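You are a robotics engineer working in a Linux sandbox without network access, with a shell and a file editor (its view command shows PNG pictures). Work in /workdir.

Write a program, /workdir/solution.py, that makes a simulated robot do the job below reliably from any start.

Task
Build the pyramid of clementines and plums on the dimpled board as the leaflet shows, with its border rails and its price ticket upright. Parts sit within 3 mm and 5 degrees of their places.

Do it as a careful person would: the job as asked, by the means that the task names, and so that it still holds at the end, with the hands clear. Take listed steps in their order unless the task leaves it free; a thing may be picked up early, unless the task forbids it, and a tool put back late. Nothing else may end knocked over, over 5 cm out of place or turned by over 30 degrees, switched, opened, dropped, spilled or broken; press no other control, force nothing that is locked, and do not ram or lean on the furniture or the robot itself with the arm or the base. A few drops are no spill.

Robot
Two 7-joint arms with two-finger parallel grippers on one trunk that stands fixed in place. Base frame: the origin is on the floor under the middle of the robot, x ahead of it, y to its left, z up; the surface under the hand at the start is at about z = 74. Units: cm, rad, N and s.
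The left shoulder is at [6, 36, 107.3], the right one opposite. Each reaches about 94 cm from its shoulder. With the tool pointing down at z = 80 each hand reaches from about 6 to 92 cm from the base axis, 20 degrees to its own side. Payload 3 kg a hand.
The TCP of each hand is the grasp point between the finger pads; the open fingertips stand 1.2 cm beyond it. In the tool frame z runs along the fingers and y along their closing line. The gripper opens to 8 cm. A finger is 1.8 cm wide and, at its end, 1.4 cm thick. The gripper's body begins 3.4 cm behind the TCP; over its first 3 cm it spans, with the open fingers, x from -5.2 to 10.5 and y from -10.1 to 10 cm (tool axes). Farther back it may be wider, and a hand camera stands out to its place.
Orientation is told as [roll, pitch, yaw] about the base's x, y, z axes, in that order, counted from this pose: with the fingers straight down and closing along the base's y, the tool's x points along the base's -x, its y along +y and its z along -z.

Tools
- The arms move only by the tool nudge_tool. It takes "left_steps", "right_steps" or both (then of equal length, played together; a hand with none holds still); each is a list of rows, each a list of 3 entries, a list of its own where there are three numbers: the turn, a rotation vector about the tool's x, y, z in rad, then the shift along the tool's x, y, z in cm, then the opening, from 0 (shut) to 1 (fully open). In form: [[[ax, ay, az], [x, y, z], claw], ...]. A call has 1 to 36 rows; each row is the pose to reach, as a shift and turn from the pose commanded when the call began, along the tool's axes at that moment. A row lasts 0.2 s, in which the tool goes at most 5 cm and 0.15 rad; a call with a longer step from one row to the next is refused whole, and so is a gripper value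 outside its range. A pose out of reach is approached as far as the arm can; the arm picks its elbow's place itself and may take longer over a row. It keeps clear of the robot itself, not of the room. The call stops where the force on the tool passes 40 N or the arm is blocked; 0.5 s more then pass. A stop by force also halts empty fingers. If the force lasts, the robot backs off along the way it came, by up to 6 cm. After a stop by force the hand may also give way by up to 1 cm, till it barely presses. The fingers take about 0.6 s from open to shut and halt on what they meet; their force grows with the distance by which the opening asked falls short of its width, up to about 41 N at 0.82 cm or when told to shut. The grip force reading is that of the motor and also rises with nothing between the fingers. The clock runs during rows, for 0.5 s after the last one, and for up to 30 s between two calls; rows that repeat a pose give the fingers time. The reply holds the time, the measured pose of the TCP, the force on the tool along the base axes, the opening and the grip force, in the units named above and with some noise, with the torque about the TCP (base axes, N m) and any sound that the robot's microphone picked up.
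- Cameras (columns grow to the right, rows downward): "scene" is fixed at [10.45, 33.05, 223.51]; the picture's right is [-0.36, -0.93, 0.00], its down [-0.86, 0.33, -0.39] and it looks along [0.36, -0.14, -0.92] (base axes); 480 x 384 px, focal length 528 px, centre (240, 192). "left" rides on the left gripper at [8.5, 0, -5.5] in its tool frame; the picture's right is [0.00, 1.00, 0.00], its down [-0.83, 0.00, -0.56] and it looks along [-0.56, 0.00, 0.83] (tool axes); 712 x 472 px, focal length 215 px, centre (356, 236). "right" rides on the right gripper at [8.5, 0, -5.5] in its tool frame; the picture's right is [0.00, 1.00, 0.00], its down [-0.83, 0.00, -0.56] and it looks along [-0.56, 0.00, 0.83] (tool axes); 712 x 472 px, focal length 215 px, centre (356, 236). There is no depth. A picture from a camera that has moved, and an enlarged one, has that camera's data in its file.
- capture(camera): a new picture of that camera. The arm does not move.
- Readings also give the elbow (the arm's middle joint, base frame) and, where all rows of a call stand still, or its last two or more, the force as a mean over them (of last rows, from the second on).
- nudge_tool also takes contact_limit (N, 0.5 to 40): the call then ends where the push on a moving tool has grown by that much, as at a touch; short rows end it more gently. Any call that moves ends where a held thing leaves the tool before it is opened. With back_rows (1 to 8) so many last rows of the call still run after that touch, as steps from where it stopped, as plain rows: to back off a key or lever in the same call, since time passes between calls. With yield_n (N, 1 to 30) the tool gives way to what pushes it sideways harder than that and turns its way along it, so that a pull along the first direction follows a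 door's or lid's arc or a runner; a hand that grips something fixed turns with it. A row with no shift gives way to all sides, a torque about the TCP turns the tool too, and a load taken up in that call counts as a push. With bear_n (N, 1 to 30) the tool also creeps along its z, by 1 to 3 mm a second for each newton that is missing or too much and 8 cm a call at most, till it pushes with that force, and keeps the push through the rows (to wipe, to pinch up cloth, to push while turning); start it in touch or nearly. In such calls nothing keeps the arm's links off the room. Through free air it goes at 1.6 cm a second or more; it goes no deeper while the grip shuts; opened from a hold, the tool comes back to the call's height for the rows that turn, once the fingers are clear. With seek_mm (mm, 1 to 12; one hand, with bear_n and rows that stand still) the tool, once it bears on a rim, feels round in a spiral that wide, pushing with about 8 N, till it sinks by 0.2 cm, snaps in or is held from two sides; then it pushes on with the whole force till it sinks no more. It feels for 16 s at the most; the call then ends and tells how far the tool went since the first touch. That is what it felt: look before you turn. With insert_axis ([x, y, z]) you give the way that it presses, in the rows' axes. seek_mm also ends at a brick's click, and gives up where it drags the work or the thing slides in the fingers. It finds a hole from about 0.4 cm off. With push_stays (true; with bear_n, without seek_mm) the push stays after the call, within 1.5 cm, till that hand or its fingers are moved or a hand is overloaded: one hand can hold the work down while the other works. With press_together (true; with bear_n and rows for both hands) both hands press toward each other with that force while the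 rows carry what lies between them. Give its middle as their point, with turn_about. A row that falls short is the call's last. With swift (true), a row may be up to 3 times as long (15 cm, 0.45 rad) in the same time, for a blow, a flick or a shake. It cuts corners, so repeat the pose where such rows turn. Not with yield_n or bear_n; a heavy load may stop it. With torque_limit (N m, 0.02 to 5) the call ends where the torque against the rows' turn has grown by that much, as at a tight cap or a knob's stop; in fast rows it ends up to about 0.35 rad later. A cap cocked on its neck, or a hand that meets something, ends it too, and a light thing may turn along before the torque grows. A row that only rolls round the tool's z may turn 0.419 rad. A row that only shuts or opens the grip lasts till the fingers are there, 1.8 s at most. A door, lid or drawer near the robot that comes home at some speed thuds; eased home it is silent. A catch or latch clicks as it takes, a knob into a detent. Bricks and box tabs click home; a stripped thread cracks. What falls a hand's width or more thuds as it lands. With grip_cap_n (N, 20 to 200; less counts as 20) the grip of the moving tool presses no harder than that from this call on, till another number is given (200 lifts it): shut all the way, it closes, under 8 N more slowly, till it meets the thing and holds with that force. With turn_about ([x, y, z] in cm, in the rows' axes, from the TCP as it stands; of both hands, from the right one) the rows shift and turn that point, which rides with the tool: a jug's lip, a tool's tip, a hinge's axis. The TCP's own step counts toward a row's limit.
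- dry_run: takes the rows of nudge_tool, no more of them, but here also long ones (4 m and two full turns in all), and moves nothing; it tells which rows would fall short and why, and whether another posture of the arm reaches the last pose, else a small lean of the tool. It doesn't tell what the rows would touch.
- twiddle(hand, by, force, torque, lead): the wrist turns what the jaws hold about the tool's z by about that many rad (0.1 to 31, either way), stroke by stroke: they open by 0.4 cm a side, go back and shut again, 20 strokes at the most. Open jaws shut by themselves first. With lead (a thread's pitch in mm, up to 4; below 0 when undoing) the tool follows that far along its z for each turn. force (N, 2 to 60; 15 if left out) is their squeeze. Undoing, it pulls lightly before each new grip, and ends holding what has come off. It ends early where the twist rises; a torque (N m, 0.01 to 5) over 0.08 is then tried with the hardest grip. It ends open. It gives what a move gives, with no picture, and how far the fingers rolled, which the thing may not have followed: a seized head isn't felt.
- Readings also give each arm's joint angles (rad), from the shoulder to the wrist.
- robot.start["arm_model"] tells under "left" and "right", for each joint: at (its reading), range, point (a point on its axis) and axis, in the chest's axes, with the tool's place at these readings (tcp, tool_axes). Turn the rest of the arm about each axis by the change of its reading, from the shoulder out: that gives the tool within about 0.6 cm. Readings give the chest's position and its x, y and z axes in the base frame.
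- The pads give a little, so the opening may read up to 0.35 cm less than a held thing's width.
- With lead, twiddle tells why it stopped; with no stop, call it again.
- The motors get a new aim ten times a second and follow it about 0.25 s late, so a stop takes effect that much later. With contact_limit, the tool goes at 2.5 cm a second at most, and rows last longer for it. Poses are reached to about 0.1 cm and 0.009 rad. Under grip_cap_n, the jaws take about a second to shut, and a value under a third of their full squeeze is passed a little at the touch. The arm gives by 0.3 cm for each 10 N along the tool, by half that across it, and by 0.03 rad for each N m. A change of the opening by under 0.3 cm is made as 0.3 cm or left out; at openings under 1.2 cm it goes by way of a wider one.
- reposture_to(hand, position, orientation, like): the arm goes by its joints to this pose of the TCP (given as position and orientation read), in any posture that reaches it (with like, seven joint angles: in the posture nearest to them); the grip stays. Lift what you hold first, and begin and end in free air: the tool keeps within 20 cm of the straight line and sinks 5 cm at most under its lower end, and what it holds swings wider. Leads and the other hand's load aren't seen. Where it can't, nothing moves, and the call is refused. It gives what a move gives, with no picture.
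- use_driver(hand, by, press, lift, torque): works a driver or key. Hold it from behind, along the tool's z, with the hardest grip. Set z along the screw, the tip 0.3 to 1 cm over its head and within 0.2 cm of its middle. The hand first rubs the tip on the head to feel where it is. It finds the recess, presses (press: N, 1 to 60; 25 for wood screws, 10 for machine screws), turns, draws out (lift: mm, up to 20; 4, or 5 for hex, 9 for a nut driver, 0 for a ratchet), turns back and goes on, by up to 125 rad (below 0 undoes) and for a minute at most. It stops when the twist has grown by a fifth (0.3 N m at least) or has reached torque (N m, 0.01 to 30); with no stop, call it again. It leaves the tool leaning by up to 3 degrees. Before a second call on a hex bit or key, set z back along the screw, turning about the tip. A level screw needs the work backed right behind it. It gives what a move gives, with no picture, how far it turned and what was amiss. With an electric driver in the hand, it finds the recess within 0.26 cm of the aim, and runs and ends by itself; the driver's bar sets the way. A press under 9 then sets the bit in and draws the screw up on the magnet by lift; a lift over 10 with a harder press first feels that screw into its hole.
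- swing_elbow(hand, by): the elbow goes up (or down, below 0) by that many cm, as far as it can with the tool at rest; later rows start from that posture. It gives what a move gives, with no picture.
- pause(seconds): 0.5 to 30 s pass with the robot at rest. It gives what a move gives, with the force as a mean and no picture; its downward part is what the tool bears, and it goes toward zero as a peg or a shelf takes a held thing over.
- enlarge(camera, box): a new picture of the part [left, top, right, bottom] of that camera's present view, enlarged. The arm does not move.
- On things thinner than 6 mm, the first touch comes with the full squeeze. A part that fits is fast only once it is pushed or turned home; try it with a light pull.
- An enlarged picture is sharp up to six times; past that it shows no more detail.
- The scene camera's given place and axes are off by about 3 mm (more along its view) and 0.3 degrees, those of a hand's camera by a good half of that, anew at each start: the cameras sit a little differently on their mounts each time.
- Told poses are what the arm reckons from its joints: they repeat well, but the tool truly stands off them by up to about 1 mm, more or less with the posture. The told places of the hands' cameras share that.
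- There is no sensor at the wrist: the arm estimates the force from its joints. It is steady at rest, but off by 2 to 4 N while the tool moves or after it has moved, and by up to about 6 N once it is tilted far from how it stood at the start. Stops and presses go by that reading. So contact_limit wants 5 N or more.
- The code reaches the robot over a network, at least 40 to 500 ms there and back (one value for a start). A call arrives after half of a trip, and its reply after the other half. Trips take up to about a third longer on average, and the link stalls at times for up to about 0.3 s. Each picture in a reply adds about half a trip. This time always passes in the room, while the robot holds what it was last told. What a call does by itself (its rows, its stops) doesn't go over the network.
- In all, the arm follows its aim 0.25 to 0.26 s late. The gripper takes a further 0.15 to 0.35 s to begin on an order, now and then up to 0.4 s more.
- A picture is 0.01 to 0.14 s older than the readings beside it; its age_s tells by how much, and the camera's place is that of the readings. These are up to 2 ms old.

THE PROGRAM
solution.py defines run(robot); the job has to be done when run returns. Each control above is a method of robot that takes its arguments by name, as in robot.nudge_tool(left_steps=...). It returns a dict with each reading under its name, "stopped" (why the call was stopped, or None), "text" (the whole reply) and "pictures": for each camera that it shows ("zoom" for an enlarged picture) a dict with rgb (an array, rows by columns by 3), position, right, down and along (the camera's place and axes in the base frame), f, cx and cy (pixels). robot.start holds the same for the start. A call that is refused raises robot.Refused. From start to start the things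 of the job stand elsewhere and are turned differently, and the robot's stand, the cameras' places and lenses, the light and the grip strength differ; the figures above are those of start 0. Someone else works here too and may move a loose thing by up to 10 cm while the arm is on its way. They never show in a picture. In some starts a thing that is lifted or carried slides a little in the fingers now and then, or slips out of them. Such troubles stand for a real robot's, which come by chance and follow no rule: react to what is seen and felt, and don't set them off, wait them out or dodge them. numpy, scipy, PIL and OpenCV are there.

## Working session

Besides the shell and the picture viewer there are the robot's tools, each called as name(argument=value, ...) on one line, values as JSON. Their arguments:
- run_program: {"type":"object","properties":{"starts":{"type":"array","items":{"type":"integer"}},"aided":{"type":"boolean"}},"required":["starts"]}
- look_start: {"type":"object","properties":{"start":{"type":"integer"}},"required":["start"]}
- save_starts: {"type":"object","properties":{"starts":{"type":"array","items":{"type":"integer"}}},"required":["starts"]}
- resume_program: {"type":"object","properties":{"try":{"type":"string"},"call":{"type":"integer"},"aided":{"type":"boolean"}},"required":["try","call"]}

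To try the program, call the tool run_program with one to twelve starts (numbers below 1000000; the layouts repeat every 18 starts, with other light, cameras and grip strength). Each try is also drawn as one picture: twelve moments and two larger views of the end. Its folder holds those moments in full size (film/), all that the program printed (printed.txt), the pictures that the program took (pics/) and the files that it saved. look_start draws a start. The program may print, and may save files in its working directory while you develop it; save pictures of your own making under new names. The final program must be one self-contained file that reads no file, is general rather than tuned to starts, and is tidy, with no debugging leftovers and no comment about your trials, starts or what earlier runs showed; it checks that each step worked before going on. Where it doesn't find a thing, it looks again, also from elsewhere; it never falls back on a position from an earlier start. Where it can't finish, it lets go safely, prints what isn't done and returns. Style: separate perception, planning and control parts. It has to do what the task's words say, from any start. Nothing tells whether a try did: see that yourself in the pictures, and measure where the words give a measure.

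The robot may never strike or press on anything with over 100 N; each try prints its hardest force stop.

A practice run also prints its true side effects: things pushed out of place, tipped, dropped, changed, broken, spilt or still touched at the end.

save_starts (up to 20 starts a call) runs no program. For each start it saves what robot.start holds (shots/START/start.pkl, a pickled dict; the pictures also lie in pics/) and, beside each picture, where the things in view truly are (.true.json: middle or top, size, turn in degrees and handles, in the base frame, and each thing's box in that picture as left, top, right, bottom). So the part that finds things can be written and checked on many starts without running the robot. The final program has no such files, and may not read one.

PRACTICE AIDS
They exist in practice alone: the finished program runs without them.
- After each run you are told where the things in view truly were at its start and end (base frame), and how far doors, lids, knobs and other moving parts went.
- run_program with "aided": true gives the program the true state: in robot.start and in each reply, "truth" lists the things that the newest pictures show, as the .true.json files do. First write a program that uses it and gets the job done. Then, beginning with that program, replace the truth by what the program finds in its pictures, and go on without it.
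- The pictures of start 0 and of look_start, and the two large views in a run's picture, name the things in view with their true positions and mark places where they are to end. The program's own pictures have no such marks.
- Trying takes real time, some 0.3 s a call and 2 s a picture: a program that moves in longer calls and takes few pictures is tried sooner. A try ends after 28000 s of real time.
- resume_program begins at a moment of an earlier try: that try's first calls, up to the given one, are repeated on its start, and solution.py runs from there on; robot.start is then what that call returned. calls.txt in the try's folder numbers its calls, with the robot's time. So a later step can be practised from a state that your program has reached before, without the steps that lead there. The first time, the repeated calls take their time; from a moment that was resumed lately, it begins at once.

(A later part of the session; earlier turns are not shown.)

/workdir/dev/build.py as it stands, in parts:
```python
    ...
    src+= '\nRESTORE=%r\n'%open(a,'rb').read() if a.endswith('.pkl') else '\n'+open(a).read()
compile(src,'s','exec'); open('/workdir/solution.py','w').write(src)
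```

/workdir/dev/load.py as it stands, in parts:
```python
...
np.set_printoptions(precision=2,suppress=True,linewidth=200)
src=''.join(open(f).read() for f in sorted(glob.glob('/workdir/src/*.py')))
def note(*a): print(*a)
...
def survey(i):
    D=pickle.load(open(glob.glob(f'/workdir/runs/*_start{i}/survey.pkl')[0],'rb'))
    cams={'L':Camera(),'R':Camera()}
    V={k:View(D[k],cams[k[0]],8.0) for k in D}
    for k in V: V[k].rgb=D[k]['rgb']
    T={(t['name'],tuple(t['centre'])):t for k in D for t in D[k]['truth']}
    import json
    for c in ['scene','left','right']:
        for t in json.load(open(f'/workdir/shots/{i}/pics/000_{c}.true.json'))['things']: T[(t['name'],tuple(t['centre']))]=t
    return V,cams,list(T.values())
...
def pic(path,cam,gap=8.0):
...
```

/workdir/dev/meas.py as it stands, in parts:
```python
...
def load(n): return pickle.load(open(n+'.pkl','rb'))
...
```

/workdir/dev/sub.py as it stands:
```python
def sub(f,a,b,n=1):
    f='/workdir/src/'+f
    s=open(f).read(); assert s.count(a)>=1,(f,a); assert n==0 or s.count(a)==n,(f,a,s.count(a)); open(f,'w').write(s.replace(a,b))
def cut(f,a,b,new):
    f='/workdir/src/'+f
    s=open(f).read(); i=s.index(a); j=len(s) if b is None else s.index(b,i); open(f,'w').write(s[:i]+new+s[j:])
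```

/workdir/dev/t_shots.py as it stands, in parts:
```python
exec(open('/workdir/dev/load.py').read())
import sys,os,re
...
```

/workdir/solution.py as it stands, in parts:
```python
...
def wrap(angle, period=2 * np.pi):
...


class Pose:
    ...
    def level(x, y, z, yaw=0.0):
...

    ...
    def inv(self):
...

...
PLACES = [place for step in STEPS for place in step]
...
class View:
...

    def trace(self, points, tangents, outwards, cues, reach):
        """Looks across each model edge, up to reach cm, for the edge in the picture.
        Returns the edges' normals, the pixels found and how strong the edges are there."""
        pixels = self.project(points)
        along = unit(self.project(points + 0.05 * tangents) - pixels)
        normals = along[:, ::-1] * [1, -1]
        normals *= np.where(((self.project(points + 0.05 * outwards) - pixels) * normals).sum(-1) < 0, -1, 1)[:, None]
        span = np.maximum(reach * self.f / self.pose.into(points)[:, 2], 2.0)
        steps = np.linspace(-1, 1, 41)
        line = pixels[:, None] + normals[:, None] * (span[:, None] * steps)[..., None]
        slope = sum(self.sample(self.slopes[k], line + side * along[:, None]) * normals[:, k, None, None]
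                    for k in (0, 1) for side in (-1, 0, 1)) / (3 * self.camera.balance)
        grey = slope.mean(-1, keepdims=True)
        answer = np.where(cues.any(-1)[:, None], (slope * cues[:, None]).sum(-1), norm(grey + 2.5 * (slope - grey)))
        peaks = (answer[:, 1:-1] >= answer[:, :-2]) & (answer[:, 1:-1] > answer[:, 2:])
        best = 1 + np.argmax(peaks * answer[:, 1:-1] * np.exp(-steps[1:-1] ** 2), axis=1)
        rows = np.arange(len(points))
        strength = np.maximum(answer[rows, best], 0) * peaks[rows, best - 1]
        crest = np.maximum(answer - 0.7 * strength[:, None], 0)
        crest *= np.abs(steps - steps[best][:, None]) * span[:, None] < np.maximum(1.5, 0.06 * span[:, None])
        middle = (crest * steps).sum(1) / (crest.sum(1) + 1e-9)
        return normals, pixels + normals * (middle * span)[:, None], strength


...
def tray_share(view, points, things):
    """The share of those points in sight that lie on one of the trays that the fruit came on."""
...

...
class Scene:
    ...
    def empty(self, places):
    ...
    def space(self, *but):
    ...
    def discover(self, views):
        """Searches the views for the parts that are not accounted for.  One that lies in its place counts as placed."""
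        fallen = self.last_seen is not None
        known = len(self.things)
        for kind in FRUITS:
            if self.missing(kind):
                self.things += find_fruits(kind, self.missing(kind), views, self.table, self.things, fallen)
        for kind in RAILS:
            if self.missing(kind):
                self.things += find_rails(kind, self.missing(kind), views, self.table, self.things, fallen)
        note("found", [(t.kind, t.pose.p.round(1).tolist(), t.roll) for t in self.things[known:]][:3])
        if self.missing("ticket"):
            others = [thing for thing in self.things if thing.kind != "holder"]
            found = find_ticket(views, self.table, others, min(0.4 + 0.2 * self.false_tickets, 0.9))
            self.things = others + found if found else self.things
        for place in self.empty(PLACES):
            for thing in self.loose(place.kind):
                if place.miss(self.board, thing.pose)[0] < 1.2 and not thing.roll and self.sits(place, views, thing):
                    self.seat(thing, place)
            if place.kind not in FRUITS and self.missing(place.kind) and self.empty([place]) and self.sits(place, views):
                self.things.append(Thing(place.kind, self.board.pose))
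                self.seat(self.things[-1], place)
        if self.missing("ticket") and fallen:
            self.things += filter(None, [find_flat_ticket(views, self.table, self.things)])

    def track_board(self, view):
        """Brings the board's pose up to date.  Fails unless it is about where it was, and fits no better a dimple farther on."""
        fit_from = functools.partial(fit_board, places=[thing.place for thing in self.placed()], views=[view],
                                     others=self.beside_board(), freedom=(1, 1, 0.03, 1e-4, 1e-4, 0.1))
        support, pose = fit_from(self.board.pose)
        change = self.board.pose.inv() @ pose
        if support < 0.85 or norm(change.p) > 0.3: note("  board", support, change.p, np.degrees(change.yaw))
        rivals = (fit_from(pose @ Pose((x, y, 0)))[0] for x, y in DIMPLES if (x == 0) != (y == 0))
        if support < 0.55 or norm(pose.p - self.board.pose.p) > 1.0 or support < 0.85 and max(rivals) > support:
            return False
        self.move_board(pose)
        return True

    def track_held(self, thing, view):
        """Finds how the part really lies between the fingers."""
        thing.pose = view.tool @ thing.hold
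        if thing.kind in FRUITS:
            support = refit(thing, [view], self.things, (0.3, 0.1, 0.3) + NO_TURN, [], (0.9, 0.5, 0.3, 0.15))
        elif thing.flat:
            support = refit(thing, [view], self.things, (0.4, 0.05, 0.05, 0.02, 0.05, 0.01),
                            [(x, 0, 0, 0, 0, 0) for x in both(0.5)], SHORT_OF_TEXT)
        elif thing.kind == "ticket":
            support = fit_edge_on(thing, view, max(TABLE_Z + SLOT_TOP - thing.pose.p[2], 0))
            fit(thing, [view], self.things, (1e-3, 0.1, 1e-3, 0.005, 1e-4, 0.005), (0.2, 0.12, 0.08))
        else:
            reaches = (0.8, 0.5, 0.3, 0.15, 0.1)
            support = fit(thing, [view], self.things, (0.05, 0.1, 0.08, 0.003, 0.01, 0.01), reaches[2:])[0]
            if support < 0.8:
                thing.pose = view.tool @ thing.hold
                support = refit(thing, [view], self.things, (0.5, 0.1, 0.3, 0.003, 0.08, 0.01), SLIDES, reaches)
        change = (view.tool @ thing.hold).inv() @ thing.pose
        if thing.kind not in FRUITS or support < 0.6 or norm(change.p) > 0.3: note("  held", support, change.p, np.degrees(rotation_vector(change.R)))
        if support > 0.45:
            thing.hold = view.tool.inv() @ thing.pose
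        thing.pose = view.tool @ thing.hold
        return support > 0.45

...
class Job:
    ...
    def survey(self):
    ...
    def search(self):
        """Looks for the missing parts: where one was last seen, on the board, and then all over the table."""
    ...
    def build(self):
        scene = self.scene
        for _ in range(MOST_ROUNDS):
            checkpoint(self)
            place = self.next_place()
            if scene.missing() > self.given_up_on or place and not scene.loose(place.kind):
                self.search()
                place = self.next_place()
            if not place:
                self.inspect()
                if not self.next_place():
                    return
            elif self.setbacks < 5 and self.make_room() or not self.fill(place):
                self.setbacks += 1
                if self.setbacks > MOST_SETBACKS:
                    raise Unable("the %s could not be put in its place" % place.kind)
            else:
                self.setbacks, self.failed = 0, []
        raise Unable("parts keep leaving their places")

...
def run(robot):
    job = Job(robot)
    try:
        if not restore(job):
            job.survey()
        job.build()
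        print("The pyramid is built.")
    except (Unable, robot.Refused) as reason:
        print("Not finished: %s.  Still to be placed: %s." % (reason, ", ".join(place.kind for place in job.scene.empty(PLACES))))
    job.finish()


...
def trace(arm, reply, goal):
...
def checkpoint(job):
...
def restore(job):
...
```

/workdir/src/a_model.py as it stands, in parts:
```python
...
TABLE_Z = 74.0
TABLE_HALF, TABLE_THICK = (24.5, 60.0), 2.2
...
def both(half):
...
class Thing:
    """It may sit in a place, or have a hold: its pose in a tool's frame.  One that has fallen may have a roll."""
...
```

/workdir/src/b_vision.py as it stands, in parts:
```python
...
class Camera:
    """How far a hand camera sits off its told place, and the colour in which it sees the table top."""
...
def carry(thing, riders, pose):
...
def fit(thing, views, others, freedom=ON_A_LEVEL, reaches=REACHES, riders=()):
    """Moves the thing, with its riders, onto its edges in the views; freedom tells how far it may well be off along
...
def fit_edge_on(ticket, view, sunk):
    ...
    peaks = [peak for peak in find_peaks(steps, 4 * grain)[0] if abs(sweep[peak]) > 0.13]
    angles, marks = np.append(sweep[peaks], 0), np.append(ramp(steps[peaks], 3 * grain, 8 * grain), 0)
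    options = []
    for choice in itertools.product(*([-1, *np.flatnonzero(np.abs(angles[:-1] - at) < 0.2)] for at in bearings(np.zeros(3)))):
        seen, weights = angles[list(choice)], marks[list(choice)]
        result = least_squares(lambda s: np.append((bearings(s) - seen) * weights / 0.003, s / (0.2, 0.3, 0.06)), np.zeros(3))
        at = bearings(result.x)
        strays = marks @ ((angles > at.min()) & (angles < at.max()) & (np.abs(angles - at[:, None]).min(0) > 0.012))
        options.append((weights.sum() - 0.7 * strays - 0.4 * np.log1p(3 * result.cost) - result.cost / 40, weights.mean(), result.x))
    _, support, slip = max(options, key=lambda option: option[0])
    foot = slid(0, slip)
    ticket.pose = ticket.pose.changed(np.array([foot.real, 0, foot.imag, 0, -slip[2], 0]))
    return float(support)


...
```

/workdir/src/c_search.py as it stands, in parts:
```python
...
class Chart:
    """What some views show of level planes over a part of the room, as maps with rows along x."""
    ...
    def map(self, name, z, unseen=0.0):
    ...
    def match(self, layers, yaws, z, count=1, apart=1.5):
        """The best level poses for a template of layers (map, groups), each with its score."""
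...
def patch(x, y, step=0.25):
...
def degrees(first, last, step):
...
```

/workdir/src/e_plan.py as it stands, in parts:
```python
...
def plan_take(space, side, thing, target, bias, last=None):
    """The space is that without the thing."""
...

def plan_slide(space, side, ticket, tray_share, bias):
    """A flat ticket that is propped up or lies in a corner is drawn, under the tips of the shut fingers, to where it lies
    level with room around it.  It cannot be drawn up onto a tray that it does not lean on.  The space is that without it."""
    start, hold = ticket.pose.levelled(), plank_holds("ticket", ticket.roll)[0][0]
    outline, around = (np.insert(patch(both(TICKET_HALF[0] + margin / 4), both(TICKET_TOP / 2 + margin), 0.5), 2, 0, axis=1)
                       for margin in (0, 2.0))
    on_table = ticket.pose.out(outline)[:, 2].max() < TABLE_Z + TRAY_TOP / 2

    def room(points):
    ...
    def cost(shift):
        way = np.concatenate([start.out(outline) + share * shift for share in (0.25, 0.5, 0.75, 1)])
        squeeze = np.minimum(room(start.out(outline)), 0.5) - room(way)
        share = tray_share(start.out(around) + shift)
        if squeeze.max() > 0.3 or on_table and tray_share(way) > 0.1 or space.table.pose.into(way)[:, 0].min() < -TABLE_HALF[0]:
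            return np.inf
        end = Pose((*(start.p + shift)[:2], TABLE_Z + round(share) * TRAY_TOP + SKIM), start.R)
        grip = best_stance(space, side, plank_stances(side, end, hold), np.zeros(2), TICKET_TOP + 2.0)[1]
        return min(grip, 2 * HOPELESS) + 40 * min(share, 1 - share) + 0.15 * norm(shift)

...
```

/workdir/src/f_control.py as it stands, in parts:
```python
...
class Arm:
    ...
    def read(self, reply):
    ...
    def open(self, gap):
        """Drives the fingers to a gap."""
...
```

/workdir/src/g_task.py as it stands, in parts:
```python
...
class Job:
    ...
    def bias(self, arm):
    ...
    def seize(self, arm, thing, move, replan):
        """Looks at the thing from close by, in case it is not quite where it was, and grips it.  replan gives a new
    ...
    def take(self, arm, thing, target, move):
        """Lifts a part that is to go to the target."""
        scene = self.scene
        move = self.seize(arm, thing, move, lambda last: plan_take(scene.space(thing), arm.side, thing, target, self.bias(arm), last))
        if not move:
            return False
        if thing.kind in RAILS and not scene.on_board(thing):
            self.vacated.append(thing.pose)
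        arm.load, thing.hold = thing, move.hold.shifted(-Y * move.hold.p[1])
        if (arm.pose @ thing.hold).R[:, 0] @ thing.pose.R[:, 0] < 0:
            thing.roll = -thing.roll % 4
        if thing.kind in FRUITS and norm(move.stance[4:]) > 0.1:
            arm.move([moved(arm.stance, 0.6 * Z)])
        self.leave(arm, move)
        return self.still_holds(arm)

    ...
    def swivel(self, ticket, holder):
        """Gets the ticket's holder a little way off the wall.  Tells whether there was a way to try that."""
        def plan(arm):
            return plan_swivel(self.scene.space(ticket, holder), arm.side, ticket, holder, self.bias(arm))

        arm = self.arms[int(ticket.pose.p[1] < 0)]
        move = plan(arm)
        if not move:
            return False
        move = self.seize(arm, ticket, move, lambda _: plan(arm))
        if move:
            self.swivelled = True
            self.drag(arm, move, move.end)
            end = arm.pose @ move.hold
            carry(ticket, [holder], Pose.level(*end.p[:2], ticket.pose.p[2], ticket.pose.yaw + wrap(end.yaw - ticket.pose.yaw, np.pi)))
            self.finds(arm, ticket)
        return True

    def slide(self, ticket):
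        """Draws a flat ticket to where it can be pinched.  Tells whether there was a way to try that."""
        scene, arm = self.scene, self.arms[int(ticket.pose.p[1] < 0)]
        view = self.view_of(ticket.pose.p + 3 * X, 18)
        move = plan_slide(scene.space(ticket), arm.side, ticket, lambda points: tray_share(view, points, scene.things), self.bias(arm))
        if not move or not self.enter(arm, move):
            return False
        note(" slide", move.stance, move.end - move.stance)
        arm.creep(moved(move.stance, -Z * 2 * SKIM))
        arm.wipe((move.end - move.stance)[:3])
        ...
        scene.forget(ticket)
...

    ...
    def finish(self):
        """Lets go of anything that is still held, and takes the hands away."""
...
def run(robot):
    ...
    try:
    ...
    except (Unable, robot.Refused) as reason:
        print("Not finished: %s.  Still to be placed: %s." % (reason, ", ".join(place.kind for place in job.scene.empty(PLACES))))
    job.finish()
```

```bash
cd /workdir && cat > dev/t_tab.py <<'EOF'
exec(open('/workdir/dev/load.py').read())
import sys,os,re
def note(*a): pass
from multiprocessing import Pool
def one(i):
    cams={'left':Camera(),'right':Camera()}
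    views=[pic(f'/workdir/shots/{i}/pics/000_{c}',cams[c]) for c in cams]
    chart = Chart(views, (0, -110), (125, 110), 1.0)
    light = chart.map("light", TABLE_Z, -1.0)
    depth, width = TABLE_HALF
    groups = []
    for side in (-1, 1):
        groups.append((patch(-depth + side * np.array([1.5, 1.5]), both(width), 1.0), side))
        groups += [(patch((-depth, depth / 2), (end - np.sign(end) * side * 1.5,) * 2, 1.0), side / 2) for end in both(width)]
    score, pose = chart.match([(light, groups)], degrees(-20, 20, 1), TABLE_Z)[0]
    table = Thing("table", pose)
    s=fit(table, views, [], reaches=(2.0, 1.2, 0.6, 0.3))
    return i,round(score,2),pose.p[:2],round(np.degrees(pose.yaw)),round(s[0],2),s[1],[v.tool.p.round() for v in views]
S=sorted(range(int(sys.argv[1]),int(sys.argv[2])),key=lambda i:(i%18,i))
for r in Pool(2).imap(one,S): print(r[0]%18,*r,flush=True)
EOF
python3 dev/t_tab.py 200 236
```

```text
0 216 1.75 [70.  7.] 0 0.86 638 [array([ 51.,  31., 106.]), array([ 56., -16., 100.])]
0 234 1.86 [68.  8.] 0 0.93 430 [array([ 47.,  20., 105.]), array([ 64., -27., 104.])]
1 217 2.05 [68. 18.] 0 0.97 709 [array([46., 27., 99.]), array([48., -6., 99.])]
1 235 2.01 [70. 18.] 0 0.96 655 [array([ 56.,  33., 105.]), array([ 53., -12., 104.])]
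2 200 1.11 [61. 12.] 2 0.08 299 [array([ 52.,  36., 101.]), array([ 64., -18.,  99.])]
2 218 1.24 [67. 13.] 0 0.24 345 [array([ 60.,  35., 109.]), array([ 62., -17., 103.])]
3 201 1.9 [70.  7.] 0 0.76 621 [array([ 52.,  32., 103.]), array([ 59., -22., 107.])]
3 219 1.91 [69.  7.] 0 0.64 738 [array([ 49.,  19., 105.]), array([ 51., -17., 103.])]
4 202 2.26 [68.  8.] 0 0.99 678 [array([ 48.,  31., 105.]), array([ 48., -18., 102.])]
4 220 1.98 [70.  7.] 0 0.99 313 [array([ 62.,  27., 102.]), array([ 60., -25., 107.])]
5 203 1.9 [73. -3.] 0 0.42 785 [array([ 51.,  11., 108.]), array([ 44., -27., 102.])]
5 221 2.38 [74. -3.] 0 0.99 761 [array([ 56.,  14., 106.]), array([ 48., -22., 104.])]
6 204 1.14 [60. 12.] 0 0.96 277 [array([ 59.,  24., 108.]), array([ 50., -23., 101.])]
6 222 1.34 [63. 13.] 0 0.17 313 [array([ 56.,  22., 101.]), array([ 60., -24., 101.])]
7 205 1.13 [63.  2.] 0 0.37 313 [array([ 63.,  28., 103.]), array([ 55., -30., 109.])]
7 223 1.12 [ 89. -36.] 1 0.57 688 [array([ 66.,  21., 101.]), array([ 58., -33., 106.])]
8 206 1.48 [65. -2.] 0 0.72 672 [array([48.,  5., 99.]), array([ 44., -30., 104.])]
8 224 1.74 [64. -3.] 0 0.9 342 [array([59., 13., 99.]), array([ 45., -37., 106.])]
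9 207 1.23 [63. 12.] 0 0.08 348 [array([ 55.,  25., 106.]), array([ 61., -21., 108.])]
9 225 1.94 [61. 12.] 0 0.99 376 [array([ 49.,  29., 108.]), array([ 56., -16., 106.])]
10 208 1.74 [61.  8.] 0 0.95 314 [array([ 57.,  23., 102.]), array([ 46., -23., 105.])]
10 226 2.05 [61.  7.] 0 0.99 306 [array([ 53.,  19., 100.]), array([ 47., -22., 102.])]
11 209 2.03 [60.  2.] 0 0.97 386 [array([ 49.,  17., 108.]), array([ 53., -30., 108.])]
11 227 1.58 [69.  2.] 0 0.17 634 [array([ 62.,  20., 109.]), array([ 60., -26., 109.])]
12 210 1.2 [60. 12.] -1 0.97 312 [array([ 50.,  22., 101.]), array([ 56., -28., 102.])]
12 228 1.06 [62. 12.] -1 0.12 309 [array([ 59.,  31., 103.]), array([ 54., -19., 107.])]
13 211 1.48 [65. 12.] 0 0.29 329 [array([ 56.,  39., 107.]), array([ 57., -14., 104.])]
13 229 1.41 [59. 12.] 0 0.96 312 [array([ 45.,  35., 100.]), array([ 65., -20., 100.])]
14 212 1.44 [61. 13.] 0 0.91 308 [array([ 61.,  30., 104.]), array([ 50., -17., 105.])]
14 230 1.64 [60. 13.] 0 0.87 327 [array([ 48.,  23., 101.]), array([ 52., -13., 104.])]
15 213 1.0 [59. 12.] 0 0.5 59 [array([ 59.,  33., 102.]), array([ 52., -15., 105.])]
15 231 1.36 [57. 13.] 0 0.1 325 [array([ 54.,  38., 105.]), array([ 50., -13., 105.])]
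16 214 1.67 [66.  3.] 0 0.23 389 [array([ 55.,  17., 108.]), array([ 62., -29.,  99.])]
16 232 2.12 [66.  2.] 0 0.97 382 [array([ 65.,  23., 103.]), array([ 50., -16., 106.])]
17 215 1.17 [57.  3.] 0 0.17 341 [array([ 58.,  26., 109.]), array([ 50., -18., 105.])]
17 233 1.24 [59.  3.] 0 0.1 325 [array([ 61.,  20., 101.]), array([ 51., -22., 106.])]
```

```bash
cd /workdir && for r in runs/034_* runs/028_*; do echo $r $(grep -h "survey" $r/log.txt); done
```

```text
runs/034_start45 [31 88] survey [59.84 10.94 74. ] [69.23 10.97 74. ] [54.9 7.89 74. ] -94.18 missing 1
runs/034_start46 [25 61] survey [59.66 5.92 74. ] [69.01 6.03 74. ] [54.45 7.92 74. ] -89.3 missing 1
runs/034_start47 [30 79] survey [59.93 0.82 74. ] [69.31 1.03 74. ] [55.69 2.05 74. ] -92.99 missing 1
runs/034_start48 [31 92] survey [59.92 10.98 74. ] [69.34 10.99 74. ] [53.01 10.58 74. ] -92.35 missing 1
runs/034_start49 [25 61] survey [59.76 11.03 74. ] [69.17 10.98 74. ] [51.51 12.13 74. ] -85.65 missing 0
runs/034_start50 [24 64] survey [59.79 11. 74. ] [69.28 10.93 74. ] [46.91 8.59 74. ] 88.24 missing 0
runs/034_start51 [24 59] survey [54.79 10.9 74. ] [64.22 10.92 74. ] [46.2 9.16 74. ] 93.14 missing 0
runs/034_start53 [25 71] survey [49.76 0.92 74. ] [59.16 0.92 74. ] [39.15 -0.59 74. ] -177.66 missing 0
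runs/034_start55 [25 64] survey [69.71 15.94 74. ] [78.33 20.86 74. ] [60.9 15.51 74. ] 0.96 missing 1
runs/034_start56 [25 68] survey [59.83 11.08 74. ] [69.21 11.03 74. ] [54.51 8.16 74. ] -92.1 missing 0
runs/034_start57 [25 65] survey [69.89 5.88 74. ] [79.3 6. 74. ] [60.71 5.36 74. ] 86.74 missing 0
runs/034_start62 [25 68] survey [64.94 -3.89 74. ] [74.82 -0.88 74. ] [55.36 -5.1 74. ] 92.65 missing 0
runs/028_start30 [25 69] survey [59.78 11.05 74. ] [69.19 10.91 74. ] [52.83 10.46 74. ] -92.22 missing 0
runs/028_start35 [27 71] survey [49.78 0.96 74. ] [59.16 1.1 74. ] [39.06 -0.57 74. ] -177.48 missing 0
runs/028_start36 [25 65] survey [69.89 7.13 74. ] [79.27 6.08 74. ] [63.59 8.09 74. ] -92.72 missing 0
runs/028_start39 [31 95] survey [69.78 5.94 74. ] [79.12 6.06 74. ] [60.53 5.42 74. ] 86.74 missing 0
runs/028_start40 [25 66] survey [69.92 5.85 74. ] [79.28 6.02 74. ] [63.1 8.11 74. ] -97.07 missing 0
runs/028_start41 [27 75] survey [74.9 -3.77 74. ] [84.19 -3.9 74. ] [70.71 -8.12 74. ] -91.16 missing 0
runs/028_start42 [25 65] survey [59.88 11.12 74. ] [69.73 10.92 74. ] [53.4 9.83 74. ] -74.86 missing 0
runs/028_start43 [25 67] survey [54.97 1.01 74. ] [64.34 1.01 74. ] [48.28 -2.59 74. ] -94.38 missing 0
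runs/028_start44 [27 73] survey [64.89 -3.83 74. ] [74.8 -0.9 74. ] [55.3 -5.1 74. ] 92.7 missing 0
runs/028_start52 [24 60] survey [64.75 1.19 74. ] [74.1 1.08 74. ] [60.63 1.1 74. ] -89.99 missing 0
```

```bash
cd /workdir && cp -r src bak/src_036 && cat > dev/final.py <<'EOF'
"""src/ without the development hooks -> solution.py"""
import glob,re,ast,sys,collections
src=''.join(open(f).read() for f in sorted(glob.glob('/workdir/src/*.py')))
out=[]
for l in src.split('\n'):
    s=l.strip()
    if re.match(r'(if .*: )?note\(',s) or s.startswith(('trace(self','checkpoint(')): continue
    if s in ('known = len(self.things)','change = self.board.pose.inv() @ pose','change = (view.tool @ thing.hold).inv() @ thing.pose'): continue
    out.append(l)
src='\n'.join(out)
a='        if not restore(job):\n            job.survey()\n'; assert a in src
src=src.replace(a,'        job.survey()\n')
assert not re.search(r'\b(note|show|restore|checkpoint)\(',src)
tree=ast.parse(src)
loads=collections.Counter([n.id for n in ast.walk(tree) if isinstance(n,ast.Name) and isinstance(n.ctx,ast.Load)]+[n.attr for n in ast.walk(tree) if isinstance(n,ast.Attribute) and isinstance(n.ctx,ast.Load)])
defs=[n.name for n in ast.walk(tree) if isinstance(n,(ast.FunctionDef,ast.ClassDef))]
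defs+=[n.id for t in tree.body if isinstance(t,ast.Assign) for n in ast.walk(t) if isinstance(n,ast.Name) and isinstance(n.ctx,ast.Store)]
defs+=[n.attr for n in ast.walk(tree) if isinstance(n,ast.Attribute) and isinstance(n.ctx,ast.Store)]
defs+=[(a.asname or a.name) for t in tree.body if isinstance(t,(ast.Import,ast.ImportFrom)) for a in t.names]
print('unused:',sorted({d for d in defs if not loads[d] and not d.startswith('__')}))
import builtins
glob_names=set(defs)|set(dir(builtins))
for f in ast.walk(tree):
    if isinstance(f,ast.FunctionDef):
        st={n.id for n in ast.walk(f) if isinstance(n,ast.Name) and isinstance(n.ctx,ast.Store)}|{n.arg for n in ast.walk(f) if isinstance(n,ast.arg)}
        ld={n.id for n in ast.walk(f) if isinstance(n,ast.Name) and isinstance(n.ctx,ast.Load)}
        u=st-ld-{'_','self'}
        if u: print('unused local',f.name,u)
for top in tree.body:
    for f in ([top] if isinstance(top,ast.FunctionDef) else top.body if isinstance(top,ast.ClassDef) else []):
        if isinstance(f,ast.FunctionDef):
            st={n.id for n in ast.walk(f) if isinstance(n,ast.Name) and isinstance(n.ctx,ast.Store)}|{n.arg for n in ast.walk(f) if isinstance(n,ast.arg)}|{n.name for n in ast.walk(f) if isinstance(n,(ast.FunctionDef,ast.ExceptHandler))}
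            u={n.id for n in ast.walk(f) if isinstance(n,ast.Name) and isinstance(n.ctx,ast.Load)}-st-glob_names
            if u: print('UNDEFINED',f.name,u)
L=src.split('\n'); print(len(L),'lines; over 130:',[(i+1,len(l)) for i,l in enumerate(L) if len(l)>130])
compile(src,'s','exec'); open('/workdir/solution.py','w').write(src)
EOF
python3 dev/final.py
```

```text
unused: ['run']
unused local probes {'step'}
2229 lines; over 130: [(630, 133), (1918, 134), (2134, 135), (2142, 135)]
```

```bash
cd /workdir && python3 - <<'EOF'
exec(open('dev/sub.py').read())
sub('b_vision.py','''        options.append((weights.sum() - 0.7 * strays - 0.4 * np.log1p(3 * result.cost) - result.cost / 40, weights.mean(), result.x))
''','''        merit = weights.sum() - 0.7 * strays - 0.4 * np.log1p(3 * result.cost) - result.cost / 40
        options.append((merit, weights.mean(), result.x))
''')
sub('g_task.py','''        move = self.seize(arm, thing, move, lambda last: plan_take(scene.space(thing), arm.side, thing, target, self.bias(arm), last))
''','''        move = self.seize(arm, thing, move,
                          lambda last: plan_take(scene.space(thing), arm.side, thing, target, self.bias(arm), last))
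''')
sub('g_task.py','''            carry(ticket, [holder], Pose.level(*end.p[:2], ticket.pose.p[2], ticket.pose.yaw + wrap(end.yaw - ticket.pose.yaw, np.pi)))
''','''            yaw = ticket.pose.yaw + wrap(end.yaw - ticket.pose.yaw, np.pi)
            carry(ticket, [holder], Pose.level(*end.p[:2], ticket.pose.p[2], yaw))
''')
sub('g_task.py','''        move = plan_slide(scene.space(ticket), arm.side, ticket, lambda points: tray_share(view, points, scene.things), self.bias(arm))
''','''        on_tray = functools.partial(tray_share, view, things=scene.things)
        move = plan_slide(scene.space(ticket), arm.side, ticket, on_tray, self.bias(arm))
''')
sub('e_plan.py','def plan_slide(space, side, ticket, tray_share, bias):','def plan_slide(space, side, ticket, on_tray, bias):')
sub('e_plan.py','share = tray_share(start.out(around) + shift)','share = on_tray(start.out(around) + shift)')
sub('e_plan.py','on_table and tray_share(way) > 0.1','on_table and on_tray(way) > 0.1')
sub('g_task.py','''        print("Not finished: %s.  Still to be placed: %s." % (reason, ", ".join(place.kind for place in job.scene.empty(PLACES))))
    job.finish()''','''        left = ", ".join(place.kind for place in job.scene.empty(PLACES))
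        print("Not finished: %s.  Still to be placed: %s." % (reason, left))
    finally:
        job.finish()''')
EOF
python3 dev/final.py && md5sum solution.py && grep -n -i -E "start[0-9 ]|trial|debug|run [0-9]" solution.py | head -20
```

```text
unused: ['run']
unused local probes {'step'}
2235 lines; over 130: []
e61b25625b0b78d8b6873f969c6bbb22  solution.py
649:            return [(start @ Pose.level(s[6], s[7], 0, s[8])).shifted(error) for error in s[9:].reshape(-1, 3)]
658:    board.pose = start @ Pose.level(state[6], state[7], 0, state[8])
1399:    reshaped for more room.  last is an earlier plan to start from."""
1750:            start = arm.stance
1956:        start = arm.pose
```

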